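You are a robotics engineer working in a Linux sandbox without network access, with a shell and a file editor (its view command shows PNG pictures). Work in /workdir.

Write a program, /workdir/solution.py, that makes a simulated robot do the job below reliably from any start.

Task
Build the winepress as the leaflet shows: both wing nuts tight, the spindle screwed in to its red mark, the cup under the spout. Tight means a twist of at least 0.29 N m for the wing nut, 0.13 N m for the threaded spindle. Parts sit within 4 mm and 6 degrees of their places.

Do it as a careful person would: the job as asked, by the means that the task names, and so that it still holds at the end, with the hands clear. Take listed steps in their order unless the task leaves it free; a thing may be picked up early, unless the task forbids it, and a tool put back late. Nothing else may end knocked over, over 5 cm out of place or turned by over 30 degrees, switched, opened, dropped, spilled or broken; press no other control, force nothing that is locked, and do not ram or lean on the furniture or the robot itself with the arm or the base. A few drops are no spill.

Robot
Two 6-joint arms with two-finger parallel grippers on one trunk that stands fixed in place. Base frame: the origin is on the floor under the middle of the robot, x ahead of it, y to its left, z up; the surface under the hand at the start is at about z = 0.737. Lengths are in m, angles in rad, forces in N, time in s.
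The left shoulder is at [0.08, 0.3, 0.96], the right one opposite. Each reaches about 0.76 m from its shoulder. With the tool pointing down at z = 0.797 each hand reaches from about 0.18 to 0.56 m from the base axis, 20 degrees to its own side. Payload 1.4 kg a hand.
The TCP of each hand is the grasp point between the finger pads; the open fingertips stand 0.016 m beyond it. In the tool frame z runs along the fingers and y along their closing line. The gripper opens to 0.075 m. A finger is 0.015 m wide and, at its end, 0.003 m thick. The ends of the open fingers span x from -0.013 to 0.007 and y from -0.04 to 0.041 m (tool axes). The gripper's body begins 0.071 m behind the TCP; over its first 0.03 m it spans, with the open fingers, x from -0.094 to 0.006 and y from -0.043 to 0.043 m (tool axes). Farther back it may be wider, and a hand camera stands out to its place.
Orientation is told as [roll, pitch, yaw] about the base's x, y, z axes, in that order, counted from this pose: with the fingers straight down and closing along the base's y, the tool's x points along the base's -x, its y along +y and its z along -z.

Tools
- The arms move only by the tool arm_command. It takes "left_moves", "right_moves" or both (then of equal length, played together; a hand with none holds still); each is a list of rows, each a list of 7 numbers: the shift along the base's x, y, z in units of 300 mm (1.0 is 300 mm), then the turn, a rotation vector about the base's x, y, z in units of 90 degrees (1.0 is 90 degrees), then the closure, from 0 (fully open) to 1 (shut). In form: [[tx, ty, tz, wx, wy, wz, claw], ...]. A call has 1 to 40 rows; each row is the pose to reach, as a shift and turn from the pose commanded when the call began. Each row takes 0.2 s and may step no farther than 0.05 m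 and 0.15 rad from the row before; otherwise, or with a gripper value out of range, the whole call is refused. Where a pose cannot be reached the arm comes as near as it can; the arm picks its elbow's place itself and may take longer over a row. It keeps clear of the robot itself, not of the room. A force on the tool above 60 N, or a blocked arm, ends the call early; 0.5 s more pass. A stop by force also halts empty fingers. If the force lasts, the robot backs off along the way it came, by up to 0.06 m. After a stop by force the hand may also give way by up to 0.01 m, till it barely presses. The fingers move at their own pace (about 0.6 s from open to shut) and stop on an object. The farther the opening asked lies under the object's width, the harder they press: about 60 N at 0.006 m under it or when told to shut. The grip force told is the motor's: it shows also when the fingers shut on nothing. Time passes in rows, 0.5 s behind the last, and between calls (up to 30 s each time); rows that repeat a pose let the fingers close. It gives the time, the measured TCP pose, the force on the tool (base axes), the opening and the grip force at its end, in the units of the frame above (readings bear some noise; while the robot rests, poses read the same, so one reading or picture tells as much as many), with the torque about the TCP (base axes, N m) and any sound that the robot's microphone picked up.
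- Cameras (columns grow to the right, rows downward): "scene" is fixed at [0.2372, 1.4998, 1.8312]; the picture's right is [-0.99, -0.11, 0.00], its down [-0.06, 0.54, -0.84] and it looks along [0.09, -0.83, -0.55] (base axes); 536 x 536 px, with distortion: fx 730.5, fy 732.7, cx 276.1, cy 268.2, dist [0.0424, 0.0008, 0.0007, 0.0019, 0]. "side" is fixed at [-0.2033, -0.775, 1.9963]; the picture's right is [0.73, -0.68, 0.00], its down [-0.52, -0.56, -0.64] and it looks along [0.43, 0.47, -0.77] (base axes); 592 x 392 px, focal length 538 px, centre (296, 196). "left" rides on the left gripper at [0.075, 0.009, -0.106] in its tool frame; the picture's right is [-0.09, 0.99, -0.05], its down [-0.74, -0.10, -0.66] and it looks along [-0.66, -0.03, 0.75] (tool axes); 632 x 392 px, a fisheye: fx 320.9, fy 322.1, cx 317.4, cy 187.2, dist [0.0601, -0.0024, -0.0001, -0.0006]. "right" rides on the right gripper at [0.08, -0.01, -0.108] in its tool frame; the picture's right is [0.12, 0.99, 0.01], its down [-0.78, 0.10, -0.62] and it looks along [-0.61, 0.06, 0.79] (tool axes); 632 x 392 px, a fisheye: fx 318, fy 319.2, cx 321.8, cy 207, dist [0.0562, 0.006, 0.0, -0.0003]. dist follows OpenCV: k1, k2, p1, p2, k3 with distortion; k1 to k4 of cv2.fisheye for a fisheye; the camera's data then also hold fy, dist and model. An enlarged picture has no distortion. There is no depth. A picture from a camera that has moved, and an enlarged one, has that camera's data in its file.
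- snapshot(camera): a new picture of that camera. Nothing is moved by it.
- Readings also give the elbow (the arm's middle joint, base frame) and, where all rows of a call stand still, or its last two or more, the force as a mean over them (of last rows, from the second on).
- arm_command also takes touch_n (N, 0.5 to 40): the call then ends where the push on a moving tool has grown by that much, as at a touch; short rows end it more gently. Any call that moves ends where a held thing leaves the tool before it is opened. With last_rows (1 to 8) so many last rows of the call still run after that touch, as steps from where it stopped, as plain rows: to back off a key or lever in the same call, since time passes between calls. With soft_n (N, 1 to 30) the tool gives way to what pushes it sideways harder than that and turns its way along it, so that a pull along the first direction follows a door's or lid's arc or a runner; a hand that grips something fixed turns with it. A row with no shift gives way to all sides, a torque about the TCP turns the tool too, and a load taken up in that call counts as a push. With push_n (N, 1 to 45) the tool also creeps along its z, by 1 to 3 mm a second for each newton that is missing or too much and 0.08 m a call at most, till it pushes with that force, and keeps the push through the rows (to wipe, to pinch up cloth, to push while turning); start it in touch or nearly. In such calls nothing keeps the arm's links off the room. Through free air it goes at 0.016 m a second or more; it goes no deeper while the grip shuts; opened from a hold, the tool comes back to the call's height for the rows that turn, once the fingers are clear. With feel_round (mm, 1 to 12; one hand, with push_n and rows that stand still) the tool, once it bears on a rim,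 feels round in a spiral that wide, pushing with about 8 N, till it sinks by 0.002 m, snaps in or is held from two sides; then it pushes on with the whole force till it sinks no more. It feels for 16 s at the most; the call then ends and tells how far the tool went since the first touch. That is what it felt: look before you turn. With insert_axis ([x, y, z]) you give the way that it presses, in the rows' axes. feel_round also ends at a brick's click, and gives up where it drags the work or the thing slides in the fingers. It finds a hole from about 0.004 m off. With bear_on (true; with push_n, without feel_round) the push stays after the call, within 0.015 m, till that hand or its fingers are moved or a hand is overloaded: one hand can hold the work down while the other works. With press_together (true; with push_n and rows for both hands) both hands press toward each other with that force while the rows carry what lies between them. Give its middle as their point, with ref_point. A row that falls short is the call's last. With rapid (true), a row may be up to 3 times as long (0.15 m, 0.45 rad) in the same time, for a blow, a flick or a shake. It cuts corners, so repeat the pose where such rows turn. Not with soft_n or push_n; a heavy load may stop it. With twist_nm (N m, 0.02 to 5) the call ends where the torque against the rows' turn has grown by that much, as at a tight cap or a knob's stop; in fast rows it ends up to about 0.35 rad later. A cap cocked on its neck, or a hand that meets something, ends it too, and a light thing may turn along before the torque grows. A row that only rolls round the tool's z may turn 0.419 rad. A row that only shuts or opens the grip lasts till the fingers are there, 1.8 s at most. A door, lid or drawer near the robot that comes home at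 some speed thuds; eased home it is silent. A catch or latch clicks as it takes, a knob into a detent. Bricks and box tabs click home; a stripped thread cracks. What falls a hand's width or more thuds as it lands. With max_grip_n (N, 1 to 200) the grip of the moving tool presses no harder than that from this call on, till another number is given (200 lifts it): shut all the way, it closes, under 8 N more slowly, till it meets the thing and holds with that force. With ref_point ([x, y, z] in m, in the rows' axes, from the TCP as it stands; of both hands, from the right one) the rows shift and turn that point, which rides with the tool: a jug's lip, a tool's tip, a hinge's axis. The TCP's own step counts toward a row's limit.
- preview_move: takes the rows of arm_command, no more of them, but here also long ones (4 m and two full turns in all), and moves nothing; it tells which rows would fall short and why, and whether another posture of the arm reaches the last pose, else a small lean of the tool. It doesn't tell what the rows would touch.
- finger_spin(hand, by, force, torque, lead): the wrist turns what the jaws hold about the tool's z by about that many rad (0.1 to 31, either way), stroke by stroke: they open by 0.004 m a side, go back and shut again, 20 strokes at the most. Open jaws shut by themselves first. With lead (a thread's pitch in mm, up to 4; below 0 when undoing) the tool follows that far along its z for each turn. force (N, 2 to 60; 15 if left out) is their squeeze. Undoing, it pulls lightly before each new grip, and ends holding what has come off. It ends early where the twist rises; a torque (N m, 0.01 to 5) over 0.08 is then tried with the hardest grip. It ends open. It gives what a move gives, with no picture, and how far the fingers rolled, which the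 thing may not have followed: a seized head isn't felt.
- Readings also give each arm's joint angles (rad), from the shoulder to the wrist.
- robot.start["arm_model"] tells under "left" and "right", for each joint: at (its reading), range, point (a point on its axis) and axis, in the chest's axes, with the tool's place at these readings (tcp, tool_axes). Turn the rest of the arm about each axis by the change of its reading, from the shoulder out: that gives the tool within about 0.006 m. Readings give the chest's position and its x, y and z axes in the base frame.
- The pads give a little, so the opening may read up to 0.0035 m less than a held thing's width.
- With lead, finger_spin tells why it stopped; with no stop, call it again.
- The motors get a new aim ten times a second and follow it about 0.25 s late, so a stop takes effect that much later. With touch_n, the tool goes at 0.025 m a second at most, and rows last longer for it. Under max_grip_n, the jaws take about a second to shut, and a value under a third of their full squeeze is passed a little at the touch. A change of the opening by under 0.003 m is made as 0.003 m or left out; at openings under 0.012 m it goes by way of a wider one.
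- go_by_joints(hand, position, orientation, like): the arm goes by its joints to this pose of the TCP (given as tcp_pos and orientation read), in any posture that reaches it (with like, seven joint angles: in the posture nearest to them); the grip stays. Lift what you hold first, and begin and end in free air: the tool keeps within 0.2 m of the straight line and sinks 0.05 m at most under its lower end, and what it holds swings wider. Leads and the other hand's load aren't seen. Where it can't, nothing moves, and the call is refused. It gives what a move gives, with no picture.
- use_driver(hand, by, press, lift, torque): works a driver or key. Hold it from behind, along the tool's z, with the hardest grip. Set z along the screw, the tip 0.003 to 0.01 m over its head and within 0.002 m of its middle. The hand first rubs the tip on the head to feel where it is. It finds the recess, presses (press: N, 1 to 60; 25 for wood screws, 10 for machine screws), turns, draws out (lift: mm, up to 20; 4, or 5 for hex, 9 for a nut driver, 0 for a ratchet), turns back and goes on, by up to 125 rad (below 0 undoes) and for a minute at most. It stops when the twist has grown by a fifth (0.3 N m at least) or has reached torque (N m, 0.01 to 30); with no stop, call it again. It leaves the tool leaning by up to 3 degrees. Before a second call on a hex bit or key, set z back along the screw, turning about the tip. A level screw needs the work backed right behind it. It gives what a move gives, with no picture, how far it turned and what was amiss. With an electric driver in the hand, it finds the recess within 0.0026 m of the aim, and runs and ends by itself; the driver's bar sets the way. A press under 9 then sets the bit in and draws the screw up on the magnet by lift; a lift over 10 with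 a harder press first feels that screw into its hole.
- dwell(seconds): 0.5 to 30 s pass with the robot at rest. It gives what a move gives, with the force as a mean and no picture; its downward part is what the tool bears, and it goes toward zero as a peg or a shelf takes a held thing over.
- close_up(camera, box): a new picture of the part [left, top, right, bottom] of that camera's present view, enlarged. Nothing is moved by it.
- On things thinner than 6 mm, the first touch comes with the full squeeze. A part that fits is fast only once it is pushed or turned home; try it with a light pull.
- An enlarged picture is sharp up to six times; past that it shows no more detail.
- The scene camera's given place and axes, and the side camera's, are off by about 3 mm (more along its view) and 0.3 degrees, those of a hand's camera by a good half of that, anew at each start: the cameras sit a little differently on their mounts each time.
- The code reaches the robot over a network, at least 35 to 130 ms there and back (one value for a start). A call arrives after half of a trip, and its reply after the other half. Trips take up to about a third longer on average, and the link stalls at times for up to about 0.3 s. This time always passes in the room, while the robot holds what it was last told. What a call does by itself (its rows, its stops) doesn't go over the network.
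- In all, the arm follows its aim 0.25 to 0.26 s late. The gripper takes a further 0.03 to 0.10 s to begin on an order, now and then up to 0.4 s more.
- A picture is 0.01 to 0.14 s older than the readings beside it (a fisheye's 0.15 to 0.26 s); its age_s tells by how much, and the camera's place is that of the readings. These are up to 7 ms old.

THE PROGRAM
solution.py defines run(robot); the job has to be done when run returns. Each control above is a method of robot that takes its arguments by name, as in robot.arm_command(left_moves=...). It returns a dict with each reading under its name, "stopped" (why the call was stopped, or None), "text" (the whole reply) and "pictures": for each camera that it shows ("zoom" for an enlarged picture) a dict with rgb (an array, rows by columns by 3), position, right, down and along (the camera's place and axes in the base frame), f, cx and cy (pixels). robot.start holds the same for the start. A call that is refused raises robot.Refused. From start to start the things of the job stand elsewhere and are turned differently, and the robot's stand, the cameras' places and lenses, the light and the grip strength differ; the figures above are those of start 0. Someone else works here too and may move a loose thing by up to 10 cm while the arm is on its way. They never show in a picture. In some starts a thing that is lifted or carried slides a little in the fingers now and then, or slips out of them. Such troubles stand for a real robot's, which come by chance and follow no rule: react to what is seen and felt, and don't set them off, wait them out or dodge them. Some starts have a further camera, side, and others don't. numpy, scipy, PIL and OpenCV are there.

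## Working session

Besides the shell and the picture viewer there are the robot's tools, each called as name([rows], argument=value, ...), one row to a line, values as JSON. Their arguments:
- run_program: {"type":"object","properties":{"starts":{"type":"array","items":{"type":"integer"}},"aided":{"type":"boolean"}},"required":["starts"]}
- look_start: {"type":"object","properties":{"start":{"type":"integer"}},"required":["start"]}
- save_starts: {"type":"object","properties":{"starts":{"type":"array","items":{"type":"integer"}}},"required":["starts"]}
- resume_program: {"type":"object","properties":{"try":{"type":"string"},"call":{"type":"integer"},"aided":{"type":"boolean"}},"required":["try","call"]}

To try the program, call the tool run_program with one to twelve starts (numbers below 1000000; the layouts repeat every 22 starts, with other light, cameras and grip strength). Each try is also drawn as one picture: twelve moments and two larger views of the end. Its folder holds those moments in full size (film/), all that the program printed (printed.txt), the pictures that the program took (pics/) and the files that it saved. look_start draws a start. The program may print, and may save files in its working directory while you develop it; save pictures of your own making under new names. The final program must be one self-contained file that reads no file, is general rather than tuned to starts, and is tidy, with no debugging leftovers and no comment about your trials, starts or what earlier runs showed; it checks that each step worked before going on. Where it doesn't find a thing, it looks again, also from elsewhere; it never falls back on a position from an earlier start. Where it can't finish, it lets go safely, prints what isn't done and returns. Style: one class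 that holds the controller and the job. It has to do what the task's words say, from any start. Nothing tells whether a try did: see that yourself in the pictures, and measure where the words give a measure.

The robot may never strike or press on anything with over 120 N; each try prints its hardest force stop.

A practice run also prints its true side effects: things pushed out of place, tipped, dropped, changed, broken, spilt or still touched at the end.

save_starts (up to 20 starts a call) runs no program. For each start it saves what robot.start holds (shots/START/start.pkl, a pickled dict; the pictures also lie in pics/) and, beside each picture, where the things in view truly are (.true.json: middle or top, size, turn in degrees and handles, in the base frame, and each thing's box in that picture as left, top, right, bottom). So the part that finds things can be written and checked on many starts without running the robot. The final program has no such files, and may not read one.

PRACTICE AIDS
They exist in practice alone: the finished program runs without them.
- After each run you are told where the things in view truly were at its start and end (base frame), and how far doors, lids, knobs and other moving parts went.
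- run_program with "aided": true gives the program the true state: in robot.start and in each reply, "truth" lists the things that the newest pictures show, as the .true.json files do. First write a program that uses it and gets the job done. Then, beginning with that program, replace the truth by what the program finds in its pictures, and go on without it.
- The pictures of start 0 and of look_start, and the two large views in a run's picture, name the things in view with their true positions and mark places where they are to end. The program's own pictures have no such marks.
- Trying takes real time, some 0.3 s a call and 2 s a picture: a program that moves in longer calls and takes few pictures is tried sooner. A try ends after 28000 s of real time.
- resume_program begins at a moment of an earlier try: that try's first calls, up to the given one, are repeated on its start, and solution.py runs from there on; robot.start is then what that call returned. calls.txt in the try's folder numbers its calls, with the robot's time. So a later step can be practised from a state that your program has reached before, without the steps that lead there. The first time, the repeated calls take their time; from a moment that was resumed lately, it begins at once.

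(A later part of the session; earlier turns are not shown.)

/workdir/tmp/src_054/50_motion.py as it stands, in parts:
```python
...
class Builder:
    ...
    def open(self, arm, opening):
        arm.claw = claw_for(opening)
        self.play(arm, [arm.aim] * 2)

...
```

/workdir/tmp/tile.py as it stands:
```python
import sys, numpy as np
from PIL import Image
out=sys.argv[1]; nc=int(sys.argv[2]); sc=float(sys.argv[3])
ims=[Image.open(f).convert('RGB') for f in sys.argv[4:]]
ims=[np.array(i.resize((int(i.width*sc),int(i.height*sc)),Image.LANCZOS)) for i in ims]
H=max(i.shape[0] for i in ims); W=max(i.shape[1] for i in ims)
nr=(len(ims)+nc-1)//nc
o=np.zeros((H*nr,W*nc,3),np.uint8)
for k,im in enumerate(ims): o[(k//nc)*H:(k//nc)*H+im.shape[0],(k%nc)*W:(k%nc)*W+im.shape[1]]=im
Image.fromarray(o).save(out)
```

```bash
cd /workdir && for s in 69 72; do echo "=== $s"; grep -v "^   leg" runs/054_start$s/log.txt | awk '/## set the beam/{f=1} f' | grep -v "^stroke\|^  look\|^line up" | cut -c1-170 | head -75; done
```

```text
=== 69
## set the beam real 2012: call 965 t=1391.6
wing nut 1.39 0 [0.382, -0.561, 0.745]; plan wing nut -; 3.4 right 90 18 0;
closed 40.3 42.4 [-0.0 1.9 -3.2|-0.6 -0.4 -0.1]
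in hand [-0.9 0.7 -2.8|-0.2 -0.3 -0.1]
wing nut 1.53 0 [0.396, -0.489, 0.745]; plan wing nut 2.6 right 90 80 0; -;
closed 41.0 42.4 [-6.0 -1.1 -4.0|0.2 -1.3 -0.3]
in hand [-0.4 0.2 0.2|0.9 -6.6 -0.4]
seek [-0.0 -0.0 -3.1|-2.8 -0.0 0.0] [-0.5 -0.7  1. ]
seek [-0.1 0.1 -3.9|0.2 0.3 -0.3] [-2.2 -1.6  0.2]
seek [-1.7 0.4 -3.7|0.4 0.3 0.7] [1.6 0.2 1.5]
seek [-0.1 0.0 -4.0|0.3 0.0 0.3] [-3.8 -1.9  1.6]
seek [0.6 -0.4 -3.4|0.3 0.0 -0.0] [-0.9 -0.8  1.4]
seek [-0.3 0.1 -4.0|-0.1 -0.1 1.4] [-3.2 -3.3  3.5]
seat [-0.3 0.2 2.2|0.3 -0.0 0.0]
thread -76 3.9 [-1.1 -2.6 -4.8]
Trying to tighten the left wing nut: the right hand meets something.
## FAIL: call 1048 t=1508.1
  [1050 stopped in row 5 (right hand): the held thing left the tool; =m]
travel: the wing nut slipped out of the fingers
Trying to tighten the left wing nut: the wing nut slipped out of the fingers.
## FAIL: call 1050 t=1515.1
67 60 64 67 62 67 65 62 67 66 64 65 69 64 61 block 1.61 0 [0.522, -0.583, 0.766]; wing nut 1.08 0.36 [0.65, -0.52, 0.745]; wing nut 0.71 0.6 [0.649, -0.524, 0.749]; spind
wing nut 1.12 0 [0.642, -0.522, 0.745]; plan wing nut -; 3.9 right 90 40 0;
closed 41.3 42.4 [3.5 0.9 -7.2|-0.3 1.2 -0.0]
in hand [1.2 0.3 -5.4|-0.4 0.7 -0.0]
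wing nut 1.4 0 [0.422, -0.411, 0.745]; plan wing nut 1.3 right 90 72 0; -;
closed 41.0 42.4 [-3.9 -1.3 -4.8|-0.1 -1.4 -0.1]
in hand [2.6 -0.1 -3.7|-0.7 -9.2 -3.9]
seek [1.0 2.0 9.9|3.0 -1.5 0.1] [-6.5 -1.1  8.7]
seek [-0.0 -0.5 11.5|-2.2 -1.8 1.1] [-4.6 -1.2  6.6]
seek [0.2 0.3 11.8|-1.9 -1.4 1.4] [-1.9  1.3  5.9]
seek [0.3 -0.8 11.5|-6.1 -1.6 1.6] [-3.6  2.9  7.5]
seek [0.6 -0.7 11.3|-6.2 -1.7 1.7] [-1.1  3.9  7.6]
seek [0.1 -0.9 11.5|-6.7 -1.6 2.8] [0.1 2.9 6.8]
seek [0.8 -0.2 10.4|-6.8 -1.7 2.5] [-7.7 -1.1 10.1]
  [1165 stopped in row 7 (right hand): the held thing left the tool; =m]
Trying to tighten the left wing nut: the wing nut slipped out of the fingers.
## FAIL: call 1167 t=1709.1
66 55 71 75 59 64 60 63 54 66 62 62 70 65 54 block 1.59 0 [0.522, -0.584, 0.766]; wing nut 0.7 0.5 [0.55, -0.627, 0.749]; spindle 1.1 0.62 [0.476, -0.601, 0.746]; cup 1.4
Trying to tighten the left wing nut: the wing nut is not seen from nearby.
## FAIL: call 1197 t=1787.4
70 62 71 74 57 65 57 68 59 67 62 60 70 65 62 block 1.59 0 [0.522, -0.583, 0.766]; wing nut 0.43 0.65 [0.544, -0.63, 0.749]; spindle 1.09 0.64 [0.478, -0.6, 0.746]; cup 1.
Trying to tighten the left wing nut: the wing nut is not seen from nearby.
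## FAIL: call 1227 t=1866.7
68 56 70 76 67 61 61 62 51 61 60 62 70 65 50 block 1.58 0 [0.522, -0.583, 0.766]; spindle 1.1 0.58 [0.476, -0.601, 0.746]; cup 1.47 0 [0.584, -0.275, 0.759]; Trying to ti
## FAIL: call 1253 t=1910.9
70 62 70 74 63 62 57 61 59 65 62 65 70 64 59 block 1.59 0 [0.522, -0.584, 0.766]; wing nut 0.32 0.72 [0.546, -0.636, 0.749]; spindle 1.1 0.66 [0.476, -0.6, 0.746]; cup 1.
Trying to tighten the left wing nut: the wing nut is not seen from nearby.
## FAIL: call 1283 t=2013.2
=== 72
## set the beam real 1508: call 819 t=1043.7
wing nut 1.48 0 [0.438, -0.272, 0.748]; plan wing nut -; 2.4 right 90 120 0;
closed 40.0 40.9 [-0.5 1.6 -3.7|-0.1 -0.1 0.4]
in hand [-0.7 0.0 -3.8|1.2 1.1 1.4]
wing nut 1.26 0 [0.427, -0.273, 0.748]; plan wing nut 1.4 right 90 72 0; -;
closed 39.7 40.9 [-2.6 -0.3 -4.5|0.0 -0.5 0.0]
in hand [2.0 2.9 -5.5|10.1 -8.8 4.9]
seek [-1.0 1.8 -3.8|0.5 -0.1 0.1] [ 0.  -1.8  2.7]
seek [0.1 -0.1 -2.8|-2.8 -0.7 0.5] [-2.7 -0.5 -1.1]
seek [-0.5 -0.1 -2.9|-2.4 -1.1 1.3] [1.3 0.5 1.9]
seek [-0.0 -0.2 -2.8|-4.0 -0.6 1.5] [-0.7 -1.6  3.9]
seek [0.3 -0.2 -3.2|-4.2 -0.3 1.8] [-5.2 -3.9  2.6]
seek [-0.2 -0.1 -2.9|-4.2 -0.8 2.8] [-0.6 -2.7  4.8]
seek [-0.3 -0.1 -3.2|-4.2 -0.5 3.0] [-4.6 -4.4  4.9]
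Trying to tighten the left wing nut: the right hand meets something.
## FAIL: call 898 t=1151.6
  [900 stopped in row 5 (right hand): the held thing left the tool; =m]
travel: the wing nut slipped out of the fingers
Trying to tighten the left wing nut: the wing nut slipped out of the fingers.
## FAIL: call 900 t=1158.3
71 69 62 66 60 62 77 63 56 56 63 61 73 63 52 block 1.63 0 [0.437, -0.467, 0.769]; wing nut 1.49 0 [0.385, -0.148, 0.748]; wing nut 1.2 0.61 [0.382, -0.15, 0.759]; spindle
wing nut 0.96 0.22 [0.384, -0.149, 0.748]; plan wing nut -; 3.3 right 90 120 0;
closed 39.7 40.9 [-0.7 -0.6 -3.1|0.0 0.1 0.3]
in hand [-1.4 0.1 -3.1|1.4 0.7 0.6]
wing nut 1.41 0 [0.431, -0.289, 0.748]; plan wing nut 1.7 right 90 80 0; -;
closed 39.7 40.9 [-2.0 1.3 -4.5|-0.5 -0.2 0.1]
in hand [0.7 -1.2 -3.7|-5.1 -6.6 0.2]
Trying to tighten the left wing nut: the wing nut has turned in the fingers.
## FAIL: call 1000 t=1330.6
69 68 64 59 71 61 70 65 58 64 62 63 70 62 51 block 1.64 0 [0.437, -0.468, 0.769]; wing nut 1.51 0.0 [0.398, -0.241, 0.748]; wing nut 0.82 0.4 [0.397, -0.241, 0.748]; spin
wing nut 1.04 0.17 [0.394, -0.242, 0.758]; plan wing nut 2.8 right 90 80 0; -;
closed 30.7 40.9 [2.8 -1.1 -8.0|0.0 -0.0 -0.2]
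Trying to tighten the left wing nut: the wing nut is not properly between the fingers.
## FAIL: call 1046 t=1439.8
71 69 64 67 57 60 75 69 65 66 57 63 70 63 58 block 1.61 0 [0.437, -0.469, 0.769]; wing nut 1.49 0 [0.4, -0.234, 0.748]; wing nut 0.81 0.49 [0.395, -0.235, 0.758]; spindle
wing nut 0.97 0.17 [0.396, -0.235, 0.758]; plan wing nut 4.6 right 90 80 0; 2.8 right 90 136 0;
closed 30.7 40.9 [0.2 -1.8 -4.6|-0.0 -0.2 -0.1]
Trying to tighten the left wing nut: the wing nut is not properly between the fingers.
## FAIL: call 1085 t=1532.6
73 69 62 65 66 52 66 61 64 64 56 61 71 63 59 block 1.59 0 [0.437, -0.469, 0.769]; wing nut 1.43 0 [0.397, -0.237, 0.748]; wing nut 0.92 0.48 [0.395, -0.235, 0.757]; spind
wing nut 0.91 0.35 [0.397, -0.237, 0.748]; plan wing nut 1.6 right 90 64 0; -;
closed 39.7 40.9 [-2.7 1.2 -3.6|-0.0 -1.0 -0.6]
in hand [-0.7 0.3 -2.7|1.1 -3.6 -0.2]
Trying to tighten the left wing nut: the wing nut has turned in the fingers.
## FAIL: call 1188 t=1693.7
71 75 60 62 65 62 70 62 62 65 64 62 70 64 63 block 1.59 0 [0.437, -0.47, 0.769]; wing nut 1.44 0.0 [0.442, -0.268, 0.748]; wing nut 0.75 0.57 [0.442, -0.268, 0.748]; spin
Trying to tighten the left wing nut: the wing nut is not seen from nearby.
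## FAIL: call 1228 t=1788.8
72 73 62 60 65 62 70 66 64 60 61 64 69 61 62 block 1.59 0 [0.437, -0.469, 0.769]; wing nut 1.24 0.0 [0.442, -0.267, 0.748]; wing nut 1.23 0.86 [0.592, 0.021, 0.956]; spin
## tighten the left wing nut real 3318: call 1580 t=2318.4
wing nut 1.21 0 [0.442, -0.267, 0.748]; plan wing nut 1.2 right 90 88 0; -;
closed 39.4 40.9 [0.4 -0.2 -6.5|0.1 -0.1 -0.1]
in hand [-1.8 -2.3 -4.8|-8.3 1.5 -2.3]
seek [0.2 -1.4 -4.8|1.2 -0.6 0.8] [-3.2 -1.9  2.9]
seat [0.2 -1.1 1.1|2.0 -0.7 0.0]
thread -76 0.7 [ 2.   0.1 -5.5]
sweep right 70 -38 68
## tighten the right wing nut real 3857: call 1953 t=2839.9
spindle 1.38 0 [0.445, -0.514, 0.749]; plan spindle -; 3.3 right 0 18 0;
closed 10.9 19.7 [1.2 -0.7 -7.6|-0.0 0.2 0.2]
in hand [0.9 -0.5 -7.5|-0.1 0.2 0.3]
spindle 1.23 0.44 [0.48, -0.421, 0.749]; plan spindle 1.2 right 90 94 0; -;
closed 10.5 11.5 [0.0 -0.7 -4.6|-0.0 0.1 0.3]
in hand [-1.5 -0.0 -2.3|-0.1 -0.5 -0.1]
seek [-0.5 0.7 -7.9|0.1 -0.1 0.1] [-0.2 -0.4 -0.8]
seat [-0.3 0.4 -3.6|0.1 0.1 -0.0]
thread -76 -4.6 [ 2.9  0.5 -7. ]
sweep right 82 -32 74
## screw in the spindle real 4277: call 2205 t=3184.2
plan cup 1.0 right 0 43 1.5; -;
closed 49.0 49.7 [0.6 1.1 0.1|-0.2 -0.1 -0.1]
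in hand [0.1 -0.0 2.3|-0.5 6.1 0.4]
seat [0.7 -0.1 0.8|0.0 0.0 -0.0]
seat [1.9 -0.3 0.7|-0.1 -0.1 -0.0]
## set the cup real 4334: call 2249 t=3227.2
```

```bash
cd /workdir && awk '/## set the beam/{f=1} f' runs/054_start72/log.txt | awk '/plan wing nut 1.4/{f=1} f' | head -44 | cut -c1-150; sed -n 1,75p src/50_motion.py
```

```text
wing nut 1.26 0 [0.427, -0.273, 0.748]; plan wing nut 1.4 right 90 72 0; -;
   leg [ 0.99  1.08 -1.8 ]
  look849 r[-0.5 1.0 -0.4|-0.3 -0.1 -0.2] wing[2.3 0.2 -0.8|0.1 -1.0 -0.1] 70/67
  look851 r[-1.2 0.1 -0.5|-0.1 -0.2 0.2] wing[-0.3 0.1 -0.1|0.1 -0.5 -0.1] 67/67
closed 39.7 40.9 [-2.6 -0.3 -4.5|0.0 -0.5 0.0]
  look858 r[0.0 0.0 0.0|0.0 0.0 0.0] wing[-0.2 0.1 -1.4|8.3 1.5 -11.1] 74/74
in hand [2.0 2.9 -5.5|10.1 -8.8 4.9]
   leg [2.8  1.27 1.09]
   leg [0.5  1.77 0.19]
   leg [ 1.34 -3.41 -3.6 ]
  look864 r[1.6 1.5 1.1|-0.2 0.2 -0.0] wing[-0.4 0.8 0.2|-0.1 0.5 -3.6] 70/63
line up [1.9 1.1 -8.5|0.3 -0.5 3.3]
  look869 r[1.6 -0.2 0.2|0.0 0.2 0.1] wing[0.0 -0.2 0.1|-0.2 0.1 -0.4] 66/61
line up [-0.2 0.2 1.2|0.4 -0.1 0.3]
seek [-1.0 1.8 -3.8|0.5 -0.1 0.1] [ 0.  -1.8  2.7]
  look873 r[-0.4 -1.2 -0.3|0.2 -0.1 -0.1] wing[0.3 -1.3 0.4|-3.3 -1.1 0.5] 64/63
seek [0.1 -0.1 -2.8|-2.8 -0.7 0.5] [-2.7 -0.5 -1.1]
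seek [-0.5 -0.1 -2.9|-2.4 -1.1 1.3] [1.3 0.5 1.9]
  look877 r[-1.0 -0.3 -0.3|0.0 -0.2 -0.1] wing[-0.1 -0.3 0.1|-1.5 -0.1 0.7] 67/63
seek [-0.0 -0.2 -2.8|-4.0 -0.6 1.5] [-0.7 -1.6  3.9]
seek [0.3 -0.2 -3.2|-4.2 -0.3 1.8] [-5.2 -3.9  2.6]
  look881 r[0.5 -0.2 -0.1|-0.0 0.1 -0.1] wing[-0.1 -0.1 0.0|-0.3 -0.1 0.7] 66/63
seek [-0.2 -0.1 -2.9|-4.2 -0.8 2.8] [-0.6 -2.7  4.8]
  look884 r[-0.9 0.0 -0.2|-0.1 -0.2 -0.1] wing[0.0 -0.0 -0.0|-0.3 -0.1 0.3] 65/62
seek [-0.3 -0.1 -3.2|-4.2 -0.5 3.0] [-4.6 -4.4  4.9]
  look888 r[2.8 0.2 0.9|-0.1 0.3 -0.1] wing[0.2 1.2 0.1|2.3 -0.5 -0.2] 63/63
line up [0.0 0.1 7.0|-0.9 0.5 0.1]
  look894 r[2.6 2.4 2.0|-0.4 0.3 0.0] wing[-0.2 1.4 -0.1|2.7 0.1 -0.5] 62/63
line up [-0.4 -0.0 7.1|-1.4 0.1 1.3]
Trying to tighten the left wing nut: the right hand meets something.
## FAIL: call 898 t=1151.6
   leg [ 0.83 -0.17 -1.61]
  [900 stopped in row 5 (right hand): the held thing left the tool; =m]
travel: the wing nut slipped out of the fingers
Trying to tighten the left wing nut: the wing nut slipped out of the fingers.
## FAIL: call 900 t=1158.3
   leg [-1.77  3.07 -7.51]
   leg [-3.92  0.34 -0.3 ]
   leg [ 1.28 -1.7   0.58]
   leg [-1.37 -2.5  -0.21]
   leg [-3.28  1.43  1.91]
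   leg [ 2.91 -2.64  1.66]
   leg [-2.34  0.68 -1.71]
   leg [-2.51  0.01 -0.6 ]
# ---------------------------------------------------------------- the controller and the job

class Failed(Exception):
    """A step did not come out as it should."""


class Undone(Failed):
    """What an earlier step did holds no longer."""


@dataclasses.dataclass
class Move:
    """An arm takes a part, standing at a start pose, by a grip; the end is its next pose, or its turn at its seat."""
    strain: float = math.inf
    arm: Arm = None
    grip: Grip = None
    part: Body = None
    start: np.ndarray = None
    end: np.ndarray = None
    then: "Move" = None  # the other arm's move, if it takes the part over in the air

    def __lt__(self, other):
        return self.strain < other.strain


class Builder:
    """Finds the parts, moves the arms and builds the press."""

    REST = np.array([0.0, 0.0, 1.76, 1.38, 0.0, 0.0])  # high above the table, the camera looking down on it

    def __init__(self, robot):
        self.robot = robot
        self.arms = [Arm(name, robot.start) for name in ("left", "right")]
        self.press = Body("press", SHAPES["press"], pose((0.55, 0, 0.737)))
        self.table = Body("table", SHAPES["table"], parent=self.press)
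        self.trunk = Body("trunk", SHAPES["trunk"], pose(robot.start["chest position"]))
        self.things, self.scale = [self.press], MM
        self.bounds = BENCH * MM  # of the table top, in the press's x and y
        self.surveys = 0
        self.misses = []  # names and places of parts that were not there at a closer look
        self.mishaps = collections.Counter()  # how often each arm has had a setback with each grip
        self.daring = 0.0  # by what share the margins of room and reach are cut, where no way was found with them
        self.tight = []  # the parts that are screwed home
        self.random = np.random.default_rng(0)

    # ------------------------------------------------------------ moving

    def other(self, arm):
        return self.arms[arm is self.arms[0]]

    def play(self, arm, route):
        """Takes the arm through joint angles, a row each."""
        poses, stopped = arm.commands(route), ""
        while poses and not stopped:
            turns = [rotvec(command @ inv(arm.command)) for command in poses[:40]]
            count = next((k + 1 for k, vector in enumerate(turns) if norm(vector) > 2.7), len(turns))
            rows = [[*(command - arm.command)[:3, 3] / 0.3, *vector / (PI / 2), arm.claw]
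                    for command, vector in zip(poses[:count], turns)]
            reply = self.robot.arm_command(**{arm.name + "_moves": np.array(rows).tolist()})
            for each in self.arms:
                each.update(reply)
            arm.command, poses = poses[count - 1], poses[count:]
            stopped = reply["text"] if reply["stopped"] or "out of reach" in reply["text"] else ""
        if stopped and reply["stopped"]:  # both arms are now commanded to where they are
            for each in self.arms:
                each.command, each.aim = each.read, each.joints
        elif norm(arm.lag) < 0.006 and norm(arm.aim - arm.joints) < 0.12:
            stopped = ""
        elif stopped:
            arm.anchor()
        if arm.held and ("left the tool" in stopped or arm.grip.width > 5 and not arm.grips):
            lost, arm.held = arm.held, None
            lost.attach(None)  # it may be stuck here, or back where it lay
            self.things.append(Body(lost.name, lost.shape, arm.lay, scale=lost.scale))
            raise Failed(f"the {lost.name} slipped out of the fingers")
```

```bash
cd /workdir; sed -n 76,204p src/50_motion.py; ls runs/054_start72/look8[4-9]*.jpg runs/054_start72/rec | head -20 | tr '\n' ' '
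```

```text
        if stopped and "left the tool" not in stopped:  # fingers that slide off a fixed part do no harm
            raise Failed(f"the {arm.name} arm was stopped on its way")

    def slide(self, arm, goal, step=0.012):
        """Moves the hand straight to a pose, by about the given step a row."""
        self.play(arm, map(arm.solve, line(arm.place(arm.aim), goal, step) + [goal]))

    def settle(self, arm, goal, within=1.0 * MM, tries=4, touching=False):
        """Brings the hand, or what it holds, to a pose in free air, or just touching, as exactly as the joints allow."""
        point, lever = (np.eye(4), 0.02) if arm.held is None else (arm.held.local, 0.5 * arm.held.radius)
        droop = arm.droop
        for _ in range(tries):
            error = offset(arm.hand.pose @ point, goal @ point)
            if math.hypot(norm(error[:3]), lever * norm(error[3:])) < within:
                break
            arm.trim(0.85 if norm(arm.lag) > 0.003 else 0.5)
            self.slide(arm, goal, 0.002 + 0.15 * norm(error[:3]))
            if norm(arm.force) > 22 and norm(arm.lag) > 0.003:
                arm.droop = droop
                if touching:
                    break
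                raise Failed(f"the {arm.name} hand meets something")

    def open(self, arm, opening):
        arm.claw = claw_for(opening)
        self.play(arm, [arm.aim] * 2)

    # ------------------------------------------------------------ finding ways

    def gaps(self, balls, ignore=()):
        """How far each ball or point is from the things, the table, the trunk and the walls at the table's far and right ends."""
        points, radii = balls[..., :3].reshape(-1, 3), balls[..., 3:].sum(-1).ravel()
        over = carry(inv(self.press.pose), points)[:, :2]
        gaps = np.minimum(over[:, 1] - self.bounds[0, 1], (self.bounds[1] + [0, 0.1] - over).min(1)) + 0.02
        for body in self.things + [self.table, self.trunk]:
            if body not in ignore:
                gaps = np.minimum(gaps, body.distance(points, radii + 0.03))
        return (gaps - radii).reshape(balls.shape[:-1])

    def clearance(self, arm, route):
        """For each set of joint angles: how near arm, hand and load come to anything else."""
        load = None if arm.held is None else arm.held.skin(arm.held.local)
        balls = np.array([arm.balls(joints, arm.opening, load) for joints in route])
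        return np.minimum(self.gaps(balls, [arm.held]).min(1), self.other(arm).apart(balls) - 0.04).clip(None, 0.03)

    def strain(self, arm, tools, opening, ignore=()):
        """How awkward a series of hand poses is: infinite if one is out of reach or too near to something."""
        route, slack = [], 1.0
        for tool in tools:
            route.append(arm.solve(tool))
            slack = min(slack, arm.slack(route[-1]) + 0.1 * self.daring)
            if slack < 0.04:
                return math.inf
        balls = np.array([arm.balls(joints, opening) for joints in route])
        wanted = np.clip(0.15 * norm(balls[0, :, :3] - tools[0][:3, 3], axis=1), 0.004, 0.02)
        room = min(1.0, (self.gaps(balls, ignore) / wanted).min() + self.daring)
        return 0.1 / slack + 0.3 / room + 0.2 * (route[0][0] ** 2 + route[0][4] ** 2) if room > 0.25 else math.inf

    def feasible(self, arm, tool, graze=0.0035):
        """Whether a hand that holds a part can just get to a pose."""
        joints = arm.solve(tool)
        return arm.slack(joints) > -0.04 and self.gaps(arm.balls(joints, arm.opening), [arm.held]).min() > -graze

    def escape(self, arm, joints):
        """Joint angles that lead in short steps from these into free air."""
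        route, ways = [joints], unit(np.array([way for way in np.ndindex(3, 3, 3) if way != (1, 1, 1)]) - 1.0)
        room, count = self.clearance(arm, route)[0], 1
        ways = np.r_[ways, [-arm.forward(joints)[:3, 2]]]
        while room < 0.027 and count < 6 and len(route) < 20:
            tool = arm.forward(route[-1])
            lines = [[arm.inverse(shifted(tool, 0.014 * (k + 1) * way)) for k in range(count)] for way in ways]
            rooms = self.clearance(arm, np.vstack(lines)).reshape(-1, count)
            free = (rooms.min(1) > min(room, 0.006) - 0.001) & [arm.slack(steps[-1]) > 0 for steps in lines]
            gains = (rooms[:, -1] - room + 0.002 * ways[:, 2]) * free
            if gains.max() > 0.0003:
                route, room, count = route + lines[gains.argmax()], rooms[gains.argmax(), -1], 1
            else:
                count += 2
        return route

    def route(self, arm, goal):
        """Joint angles, a row apart, that lead clear of everything to the goal's: as far as free air goes, and the rest."""
        out, back = self.escape(arm, arm.joints), self.escape(arm, goal)[::-1]
        ends = np.array([out[-1], back[0]])
        room = self.clearance(arm, ends) - 0.003
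        above = np.c_[ends[:, 0], np.tile(self.REST[1:4], (2, 1)), ends[:, 4:]]
        for attempt in range(150):
            wild = min(1.0, attempt / 25)
            vias = ends + (above - ends) * self.random.uniform(0, wild, (2, 1))
            vias[:, 1] -= self.random.uniform(0, 0.8 * wild, 2)
            vias += self.random.normal(0, 0.003 * attempt, (2, 6))
            route = arm.paced([ends[0], *np.clip(vias, *arm.limits.T), ends[1]])
            places = np.array([arm.forward(joints)[:3, 3] for joints in route])
            needed = np.min([room[end] + 0.15 * norm(places - places[end], axis=1) for end in (0, -1)], 0)
            if np.all(self.clearance(arm, route) >= np.minimum(needed, 0.025 - 0.00008 * attempt)):
                return out[1:] + route[1:], back[1:]
        raise Failed(f"no free way for the {arm.name} arm")

    def travel(self, arm, goal):
        """Takes the arm through free air to a pose, or to a set of joint angles; the other arm makes way if need be."""
        joints, other, load = goal if goal.ndim == 1 else arm.solve(goal), self.other(arm), arm.held
        if arm.slack(joints) < -0.1:
            raise Failed(f"a pose is out of the {arm.name} arm's reach")
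        for attempt in range(3):
            if goal.ndim > 1 and not other.held and (attempt or other.apart(arm.balls(joints, arm.opening)) < 0.07):
                self.rest(other, 0.7)
            try:
                for leg in filter(None, self.route(arm, np.clip(joints, *arm.limits.T))):
                    self.play(arm, leg + leg[-1:] * 3)
                    self.note("   leg", arm.lag / MM)
                    if norm(arm.lag) > 0.035 and norm(arm.force) > 12:
                        raise Failed(f"the {arm.name} arm is caught")
                    arm.trim(0.85 if norm(arm.lag) > 0.007 else 0.5)
                return
            except Failed as trouble:
                self.note("travel:", trouble)
                if attempt == 2 or arm.held is not load:
                    raise

    def set_jaws(self, arm, opening):
        """Takes the empty hand into free air and gives it an opening there."""
        self.play(arm, self.escape(arm, arm.joints)[1:])
        self.open(arm, opening)

    def rest(self, arm, swing=0.3):
        """Lifts the arm out of the way, swung outward by the given angle."""
        joints = self.REST + [arm.side * swing, 0, 0, 0, 0, 0]
        if norm(joints - arm.joints) > 0.1:
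            self.travel(arm, joints)
runs/054_start72/look849.jpg runs/054_start72/look851.jpg runs/054_start72/look858.jpg runs/054_start72/look864.jpg runs/054_start72/look869.jpg runs/054_start72/look87.jpg runs/054_start72/look873.jpg runs/054_start72/look877.jpg runs/054_start72/look881.jpg runs/054_start72/look884.jpg runs/054_start72/look888.jpg runs/054_start72/look894.jpg  runs/054_start72/rec: get_bearings1015.pkl get_bearings1017.pkl get_bearings1019.pkl get_bearings1021.pkl get_bearings1023.pkl get_bearings1026.pkl 
```

```bash
cd /workdir && R=runs/054_start72; python3 tmp/tile.py tmp/m1.png 2 0.6 $R/look869.jpg $R/look884.jpg $R/look888.jpg $R/look894.jpg; python3 -c "
from PIL import Image; print(Image.open('/workdir/tmp/m1.png').size)"
```

```text
(1516, 758)
```

View /workdir/tmp/m1.png

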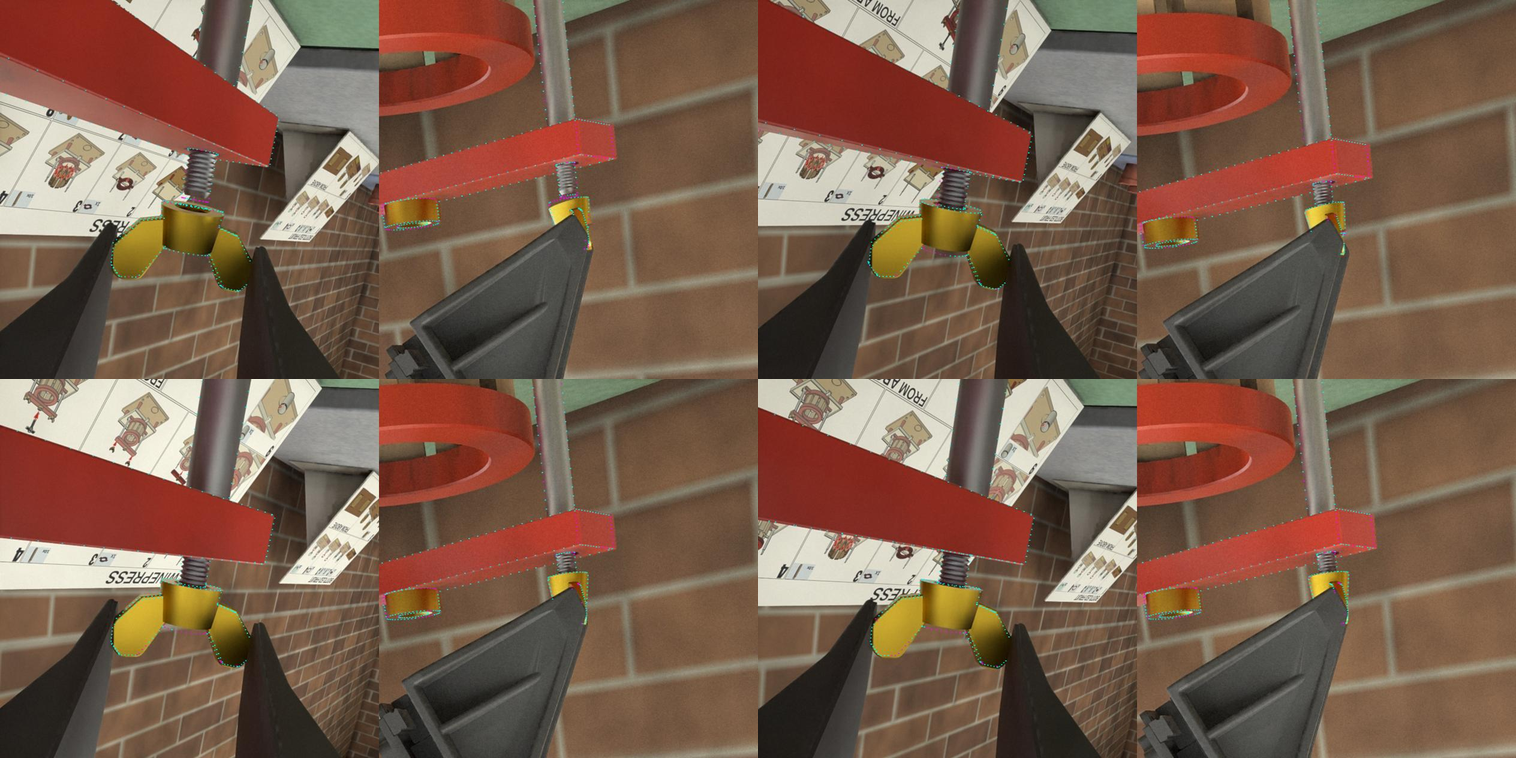

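```bash
cd /workdir; cat src/60_seeing.py
```

```text
    # ------------------------------------------------------------ finding things

    @property
    def scene(self):
        return self.things + [self.table]

    def place_views(self, shots, reads):
        """Fits each of the survey's (arm, view) shots to the press on its own; returns the views that show it."""
        press, good = self.press, []
        shown = [len(patches(view, [press], self.scene)[0]) / norm(view.eye - press.at) for _, view in shots]
        beliefs = [(arm.errors, arm.doubt, arm.read) for arm in self.arms]
        for k in list(np.argsort(shown)[::-1]) * 2:
            arm, view = shots[k]
            if view not in good:
                arm.stand_at(reads[k])
                hand, wide = view.carrier, arm.hand_doubt() + spread(7, 1)
                hand.local = arm.hand.pose
                score = align([view], [press], hand, wide, self.scene, 9)
                if score > 0.4 and matched(fit([(view, press)], [hand], [wide], self.scene, 0.012)[0]) > 0.42:
                    good.append(view)
                    arm.learn(hand.local, spread(6, 0.7))
        for arm, (errors, doubt, read) in zip(self.arms, beliefs):
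            arm.believe(errors, doubt)
            arm.stand_at(read)
        return good

    def register(self, shots):
        """Finds the press in the survey's shots, and with it the table, the kit's size and the arms' errors."""
        views = [view for _, view in shots]
        hands = [view.carrier for view in views]
        reads = [hand.local for hand in hands]
        chart = Chart(views, self.table.at[2], [])
        chart.range = np.all(np.abs(chart.places[..., :2] - [0.52, 0]) < [0.25, 0.33], -1)
        for _, guess in chart.guesses("press", *rests("press", MM), MM, 8):
            self.press.local = guess
            for hand, read in zip(hands, reads):
                hand.local = read
            good = self.place_views(shots, reads)
            if len(good) >= len(views) / 2:
                break
            self.note("no press at", guess[:3, 3], len(good))
        else:
            raise Failed("the press was not found")
        joints = [arm.inverse(read) for (arm, _), read in zip(shots, reads)]
        priors = [(arm.errors.copy(), arm.doubt.copy()) for arm in self.arms]
        for reach in (0.006, 0.005, 0.003):
            rows = [np.vstack([owner.influence(angles)[:, 6:] * (owner is arm) for (owner, _), angles in zip(shots, joints)])
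                    for arm in self.arms]
            doubt = block_diag(*[spread(1.2, 0.3)] * len(views)) + sum(
                some @ prior[6:, 6:] @ some.T for some, (_, prior) in zip(rows, priors))
            back = sum(some @ (mean - arm.errors)[6:] for some, (mean, _), arm in zip(rows, priors, self.arms))
            believed = [arm.place(angles) for (arm, _), angles in zip(shots, joints)]
            outlines, _ = fit([(view, self.press) for view in good], [self.press] + hands,
                              [spread(30, [0.03, 0.03, 5]), doubt], self.scene, reach,
                              [self.press.local] + believed, np.r_[np.zeros(6), back, 0], 0.05, [self.press])
            seen = np.concatenate([offset(start, hand.local) for start, hand in zip(believed, hands)]) - back
            for arm, some, (mean, prior) in zip(self.arms, rows, priors):
                gain = prior[:, 6:] @ some.T @ np.linalg.inv(doubt + block_diag(*[spread(1, 0.2)] * len(views)))
                arm.believe(mean + gain @ seen, prior)
        for arm, some in zip(self.arms, rows):
            arm.distrust(0.005)  # from here on the press is the datum, wherever it truly stands
            prior, noise = arm.doubt, block_diag(*[spread(1.6, 0.36)] * len(views))
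            gain = prior[:, 6:] @ some.T @ np.linalg.inv(some @ prior[6:, 6:] @ some.T + noise)
            arm.believe(arm.errors, prior - 0.985 * gain @ some @ prior[6:])
        self.scale = self.press.scale
        self.note("press", len(good), self.press.at.round(3).tolist(), round(self.scale / MM, 3))

    def best_views(self, views, body, count=3):
        """The views that show most of a body from nearest by."""
        shown = [len(Outline(view, body, view.sees(self.scene + [body]), 150)) / norm(view.eye - body.middle) for view in views]
        return [views[k] for k in np.argsort(shown)[::-1][:count] if shown[k] > 0.3 * max(shown)]

    def appraise(self, part, views, least, fallen=False):
        """Fits a part, from about where it is put, to the views; tells how sure it is to be there (up to 2), if above the least."""
        views, scene = self.best_views(views, part), self.scene + [part]
        leans = min(slant(part.pose, rest) for rest in rests(part.name, part.scale, True)) > 0.06
        if not fallen and align(views, [part], part, level_spread(part, 5, min(25, 0.6 / part.radius)), scene, 5) < max(0.3, least - 0.8):
            return 0.0
        views = [view.kept(view.carrier.pose) for view in views]
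        doubt = level_spread(part, 4, 8, 3 if leans else 1.5 if part.at[2] > self.table.at[2] + 0.05 else 0.2)
        outlines, _ = fit([(view, part) for view in views], [part] + [view.carrier for view in views],
                          [doubt] + [spread(1.5, 0.01)] * len(views), scene, max(0.005, 0.05 * part.radius),
                          resize=0.05 * (part.name == "leaflet"), sized=[part])
        inside = min(thing.distance(0.8 * part.skin(part.pose) + 0.2 * part.middle).min() for thing in self.things)
        if len(outlines) <= fallen or inside < -0.002 - 0.03 * part.radius:
            return 0.0
        shown = max(len(outline) / len(Outline(outline.view, part, [part]))
                    * outline.view.inside(outline.view.project(part.skin(part.pose))).mean() for outline in outlines)
        present = np.average([presence(outline.view, part, self.scene) for outline in outlines], weights=[*map(len, outlines)])
        self.detail = (present, matched(outlines), shown)  # dev
        return min(1.0, shown + 0.2) * (present + matched(outlines)) - 0.1 * leans

    def missed(self, part):
        """How often a part has been missed in this place."""
        return sum(name == part.name and norm(place - part.middle) < 0.02 for name, place in self.misses)

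    def find(self, name, views, chart, known=(), least=0.55):
        """Looks for a part in poses known from before, on the open table and then on other things; adds it to the things."""
        scale, found, best = 0.96 * MM if name == "leaflet" else self.scale, None, -math.inf
        guesses = [guess for rest in rests(name, scale) for guess in chart.guesses(name, rest, scale, 10)]
        guesses = [*known, *[guess for _, guess in sorted(guesses, key=lambda guess: -guess[0])[:12]]]
        if name == "foot ring":  # but for its forks, it looks alike from slot to slot
            guesses = [guess @ turn(z=36 * DEG * k) for guess in guesses for k in range(5)]
        scores = []  # dev
        for fallen in (False, True):
            if fallen:
                may_have = best < 1.08 and name in GRIPS and self.surveys > 1 and chart.range.any()
                guesses, least = fallen_guesses(name, scale, views, self.scene, chart) if may_have else [], 0.78
            for guess in guesses:
                part = Body(name, SHAPES[name], guess, scale=scale)
                if best < 1.3 or norm(part.middle - found.middle) < 0.015:
                    score = self.appraise(part, views, max(best, least), fallen)
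                    scores.append((score, part.middle))  # dev
                    if score > max(least, best + 0.2 * self.missed(part)):
                        best, found = score - 0.2 * self.missed(part), part
        if found:
            self.note(name, round(best, 2), round(max([s for s, at in scores if norm(at - found.middle) > 0.03] + [0]), 2), found.middle.round(3).tolist(), end="; ")
            self.things.append(found)
            chart.erase(chart.under(found, 0.008))
        return found

    def chart(self, views):
        """A chart of the table top within reach, less the things that are known."""
        chart = Chart(views, self.table.at[2], self.things)
        places = carry(inv(self.press.pose), chart.places)[..., :2]
        chart.erase(np.any((places < self.bounds[0] + [0, 0.03]) | (places > self.bounds[1] - 0.02), -1))
        chart.range = chart.open & (np.min([norm((chart.places - arm.base)[..., :2], axis=-1) for arm in self.arms], 0) < 0.92)
        for thing in self.things:
            cells = chart.under(thing, 0.004)
            chart.erase(cells)
            chart.range &= ~cells | (thing.name != "leaflet")
        return chart

    def find_fixtures(self, views):
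        """Finds the table top, the leaflet and the rack with its staves."""
        top = carry(inv(self.press.pose), Chart(views, self.table.at[2], self.things).top())[:, :2]
        (front, right), (back, left) = np.percentile(top, [0.2, 99.8], axis=0)
        self.bounds = np.clip([[front, min(right, -left)], [back, max(left, -right)]], *BENCH * MM)
        self.table.shape = Shape([box("green", *self.bounds.T / MM, (-30, 0))])
        chart = self.chart(views)
        rack = self.find("full rack", views, chart)
        if not rack:
            raise Failed("the rack was not found")
        rack.name, rack.shape = "rack", SHAPES["rack"]
        self.things += [Body("stave", SHAPES["stave"], pose(self.scale * np.array(place)), rack, self.scale)
                        for place in RACK_PLACES]

    def follow_rack(self, views):
        """Finds the rack anew if it has been moved."""
        rack, things = self.named("rack")[0], self.things
        if not self.still_there(rack, views, 0.38):
            self.things = [thing for thing in things if rack not in (thing, thing.parent)]
            found, self.things = self.find("rack", views, self.chart(views), [rack.pose]), things
            if found:
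                rack.local = min(found.pose, found.pose @ turn(z=PI), key=lambda frame: norm(frame - rack.pose))

    def take_stock(self, views):
        """Finds anew all that lies loose on the table."""
        loose = [thing for thing in self.things if thing.parent is None and thing.name not in ("press", "rack", "leaflet")]
        self.things = [thing for thing in self.things if thing not in loose]
        for names in (("leaflet", "foot ring", "top ring", "beam", "plate"), ("block", "stave", "wing nut", "spindle", "cup")):
            chart = self.chart(views)
            for name in names:
                for _ in range(COUNTS.get(name, 1) - len(self.named(name))):
                    known = [thing.pose for thing in loose if thing.name == name]
                    if name == "stave":
                        places = [self.named("rack")[0].spot(*at) for at in RACK_PLACES] + [floor for _, floor in self.slots()]
                        self.find(name, views, chart, known + [place.pose for place in places], 0.75)
                    else:
                        self.find(name, views, chart, known)

    def still_there(self, part, views, least=0.24):
        """Whether the views bear out a part in its place, as far as they show that place."""
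        views, local = [view.kept(view.carrier.pose) for view in self.best_views(views, part, 4)], part.local
        outlines, _ = fit([(view, part) for view in views], [part] + [view.carrier for view in views],
                          [spread(1.5, [1.5, 1.5, 6])] + [spread(1, 0.01)] * len(views), self.scene, 0.004)
        part.local = local
        self.note(round(100 * matched(outlines)), end=" ")
        return not outlines or matched(outlines) > least

    def true_mount(self, arm, views):
        """Corrects the camera's place on the hand by where it shows the fingers, open at the start and shut in the views."""
        fingers, start = Body("fingers"), self.robot.start
        pictures = [(start["pictures"][arm.name], start[arm.name + "_width"])] + [(view.picture, arm.opening) for view in views]
        pairs = [(View(picture, Body("camera"), arm.mount), Body("jaws", Shape(finger_solids(opening / MM)), parent=fingers))
                 for picture, opening in pictures]
        fit(pairs, [fingers], [spread(2, 0.1)], [], 0.005)
        arm.mount = inv(fingers.local) @ arm.mount
        for view in views + [arm.camera]:
            view.mount = arm.mount

    def survey(self):
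        """Looks over the table with both hands' cameras, each time from somewhat other places."""
        first, shots = not self.named("rack"), []
        for arm in self.arms:
            self.rest(arm, 0.4)
            self.open(arm, 0.004)
        for arm in self.arms:
            for posture in ((0.4, 0, 1.76), (-0.15, 0, 1.76), (-0.75, 0.1, 1.55), (-0.5, 0.65, 0.8), (0.15, 0.65, 0.85)):
                swing, shoulder, elbow = posture + self.random.uniform(-0.1, 0.1, 3) * [2, 1, 1] * bool(self.surveys)
                joints = np.array([arm.side * swing, shoulder, elbow, *self.REST[3:]])
                if first or self.gaps(arm.balls(joints, arm.opening)).min() > 0.025:
                    self.travel(arm, joints)
                    view = self.shoot(arm) if first else self.get_bearings(arm)
                    shots.append((arm, view.kept(arm.read if first else arm.hand.pose)))
            self.rest(arm)
            if not self.surveys:
                self.true_mount(arm, [view for owner, view in shots if owner is arm])
        self.surveys += 1
        views = [view for _, view in shots]
        if first:
            self.register(shots)
            self.find_fixtures(views)
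        self.follow_rack(views)
        gone = [part for part in self.things if part.parent is self.press and not self.still_there(part, views)]
        for part in gone:
            part.attach(None)
        self.take_stock(views)
        if gone:
            raise Undone(f"the {gone[0].name} is no longer in its place")

    def vantage(self, arm, part, aside):
        """A pose of the hand in which its camera sees a part from nearby, about this far round it from the arm's base."""
        others, skin, moves = [thing for thing in self.things if thing is not part], part.skin(part.pose), []
        for share, dip, far in itertools.product((0.2, 1, 1.8), range(35, 120, 10), (0.22, 0.26, 0.3, 0.36)):
            hand = arm.stance(part.middle, heading(part.middle - arm.base) + share * aside, dip * DEG, far)
            eye = carry(hand, arm.mount[:3, 3])
            hidden = np.mean(cast(others, eye, unit(skin - eye))[0] < norm(skin - eye, axis=1) - 0.005)
            strain = self.strain(arm, [hand, shifted(hand, -0.015 * UP)], arm.opening)
            moves.append(Move(strain + 5 * far + 2 * hidden + 0.6 * abs(share - 1) + 0.004 * abs(dip - 55), end=hand))
        if min(moves).strain == math.inf:
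            self.misses.append((part.name, part.middle))
            raise Failed(f"the {part.name} is out of reach")
        return min(moves).end

    def look_closer(self, part):
        """Finds a loose part anew, about where it is thought to be, in views from nearby; returns it."""
        arm, views = min(self.arms, key=lambda arm: norm(arm.base - part.middle)), []
        for aside in (-0.4, 0.4):
            self.travel(arm, self.vantage(arm, part, aside))
            views.append(self.get_bearings(arm).kept(arm.hand.pose))
        self.things.remove(part)
        chart = self.chart(views)
        chart.range &= norm((chart.places - part.middle)[..., :2], axis=-1) < 0.13
        found = self.find(part.name, views, chart, [part.pose], 0.8)
        if not found:
            self.misses.append((part.name, part.middle))
            raise Failed(f"the {part.name} is not seen from nearby")
        return found

    def named(self, name):
        return [thing for thing in self.things if thing.name == name]

    # ------------------------------------------------------------ looking closely

    def shoot(self, arm, about=None, radius=0.0):
        """A new view from an arm's camera, enlarged to a ball about a point if one is given."""
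        if about is None:
            picture = self.robot.snapshot(camera=arm.name)["pictures"][arm.name]
        else:
            lens = arm.camera
            half = np.clip(lens.focal[0] * radius / norm(about - lens.eye), 55, 190)
            middle = np.clip(lens.project(about), half, lens.size - half)
            picture = self.robot.close_up(camera=arm.name, box=[*map(float, np.r_[middle - half, middle + half])])
            picture = picture["pictures"]["zoom"]
        return View(picture, arm.hand, arm.mount)

    def look(self, views, doubts, marks=(), reach=0.005, sure=0.45):
        """Fits the hands, and the bodies within their doubts, to fresh views; the marks stand fast.

        Tells how well the first body fits, or if it is hidden the rest. Unless that is as good as sure, it is searched for farther afield."""
        hands, shown, tries = [arm.hand for arm in self.arms], [*doubts, *marks], []
        free, scene = hands + list(doubts), self.scene + hands
        before = [body.local for body in free]
        spins = range(30, 180, 30) if shown[0].name in THREADS and shown[0].parent is self.press else []
        for wide, spin in [(0, 0), (1, 0), (2.5, 0)] + [(0, spin) for spin in spins]:
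            first = [local @ turn(z=spin * DEG * (body is shown[0])) for body, local in zip(free, before)]
            spreads = [arm.hand_doubt() + spread(2 * wide, 0) for arm in self.arms]
            spreads += [doubt * (1 + wide) ** 2 for doubt in doubts.values()]
            for body, local in zip(free, first):
                body.local = local
            for view in views * bool(wide):
                align([view], [body for body in shown if body.parent is not view.carrier], view.carrier,
                      spreads[hands.index(view.carrier)], scene)
            if wide and doubts:
                align(views, [body for body in shown if free[-1] in (body, body.parent)], free[-1], spreads[-1], scene)
            outlines, left = fit(list(itertools.product(views, shown)), free, spreads, scene, reach, first)
            scores = matched(outlines, shown[0]) or matched(outlines), matched(outlines)
            tries.append((sum(scores) - 0.02 * wide - 0.07 * bool(spin), wide, scores[0], left, [body.local for body in free]))
            self.outlines = outlines if tries[-1][0] >= max(t[0] for t in tries) else self.outlines  # dev
            if min(scores) > sure:
                break
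        _, wide, score, left, poses = max(tries, key=lambda entry: entry[0])
        for body, local in zip(free, poses):
            body.local = local
        for arm, block in zip(self.arms, (slice(0, 6), slice(6, 12))):
            arm.distrust(2 * wide * MM)
            arm.learn(arm.hand.local, left=left[block, block])
        self.tries = [(round(t[2] * 100), round((t[0] - t[2] + 0.02 * t[1]) * 100)) for t in tries]  # dev
        return score

    def get_bearings(self, arm):
        """Finds anew where the hand is, from a full view of the press; returns the view."""
        view, wide = self.shoot(arm), arm.hand_doubt() + spread(3, 0.7)
        align([view], [self.press], arm.hand, wide, self.scene, 6)
        outlines, left = fit([(view, self.press)], [arm.hand], [wide], self.scene, 0.006)
        if matched(outlines) > 0.35:
            arm.learn(arm.hand.local, left[:6, :6])
        arm.loosen(1.0)
        return view
```

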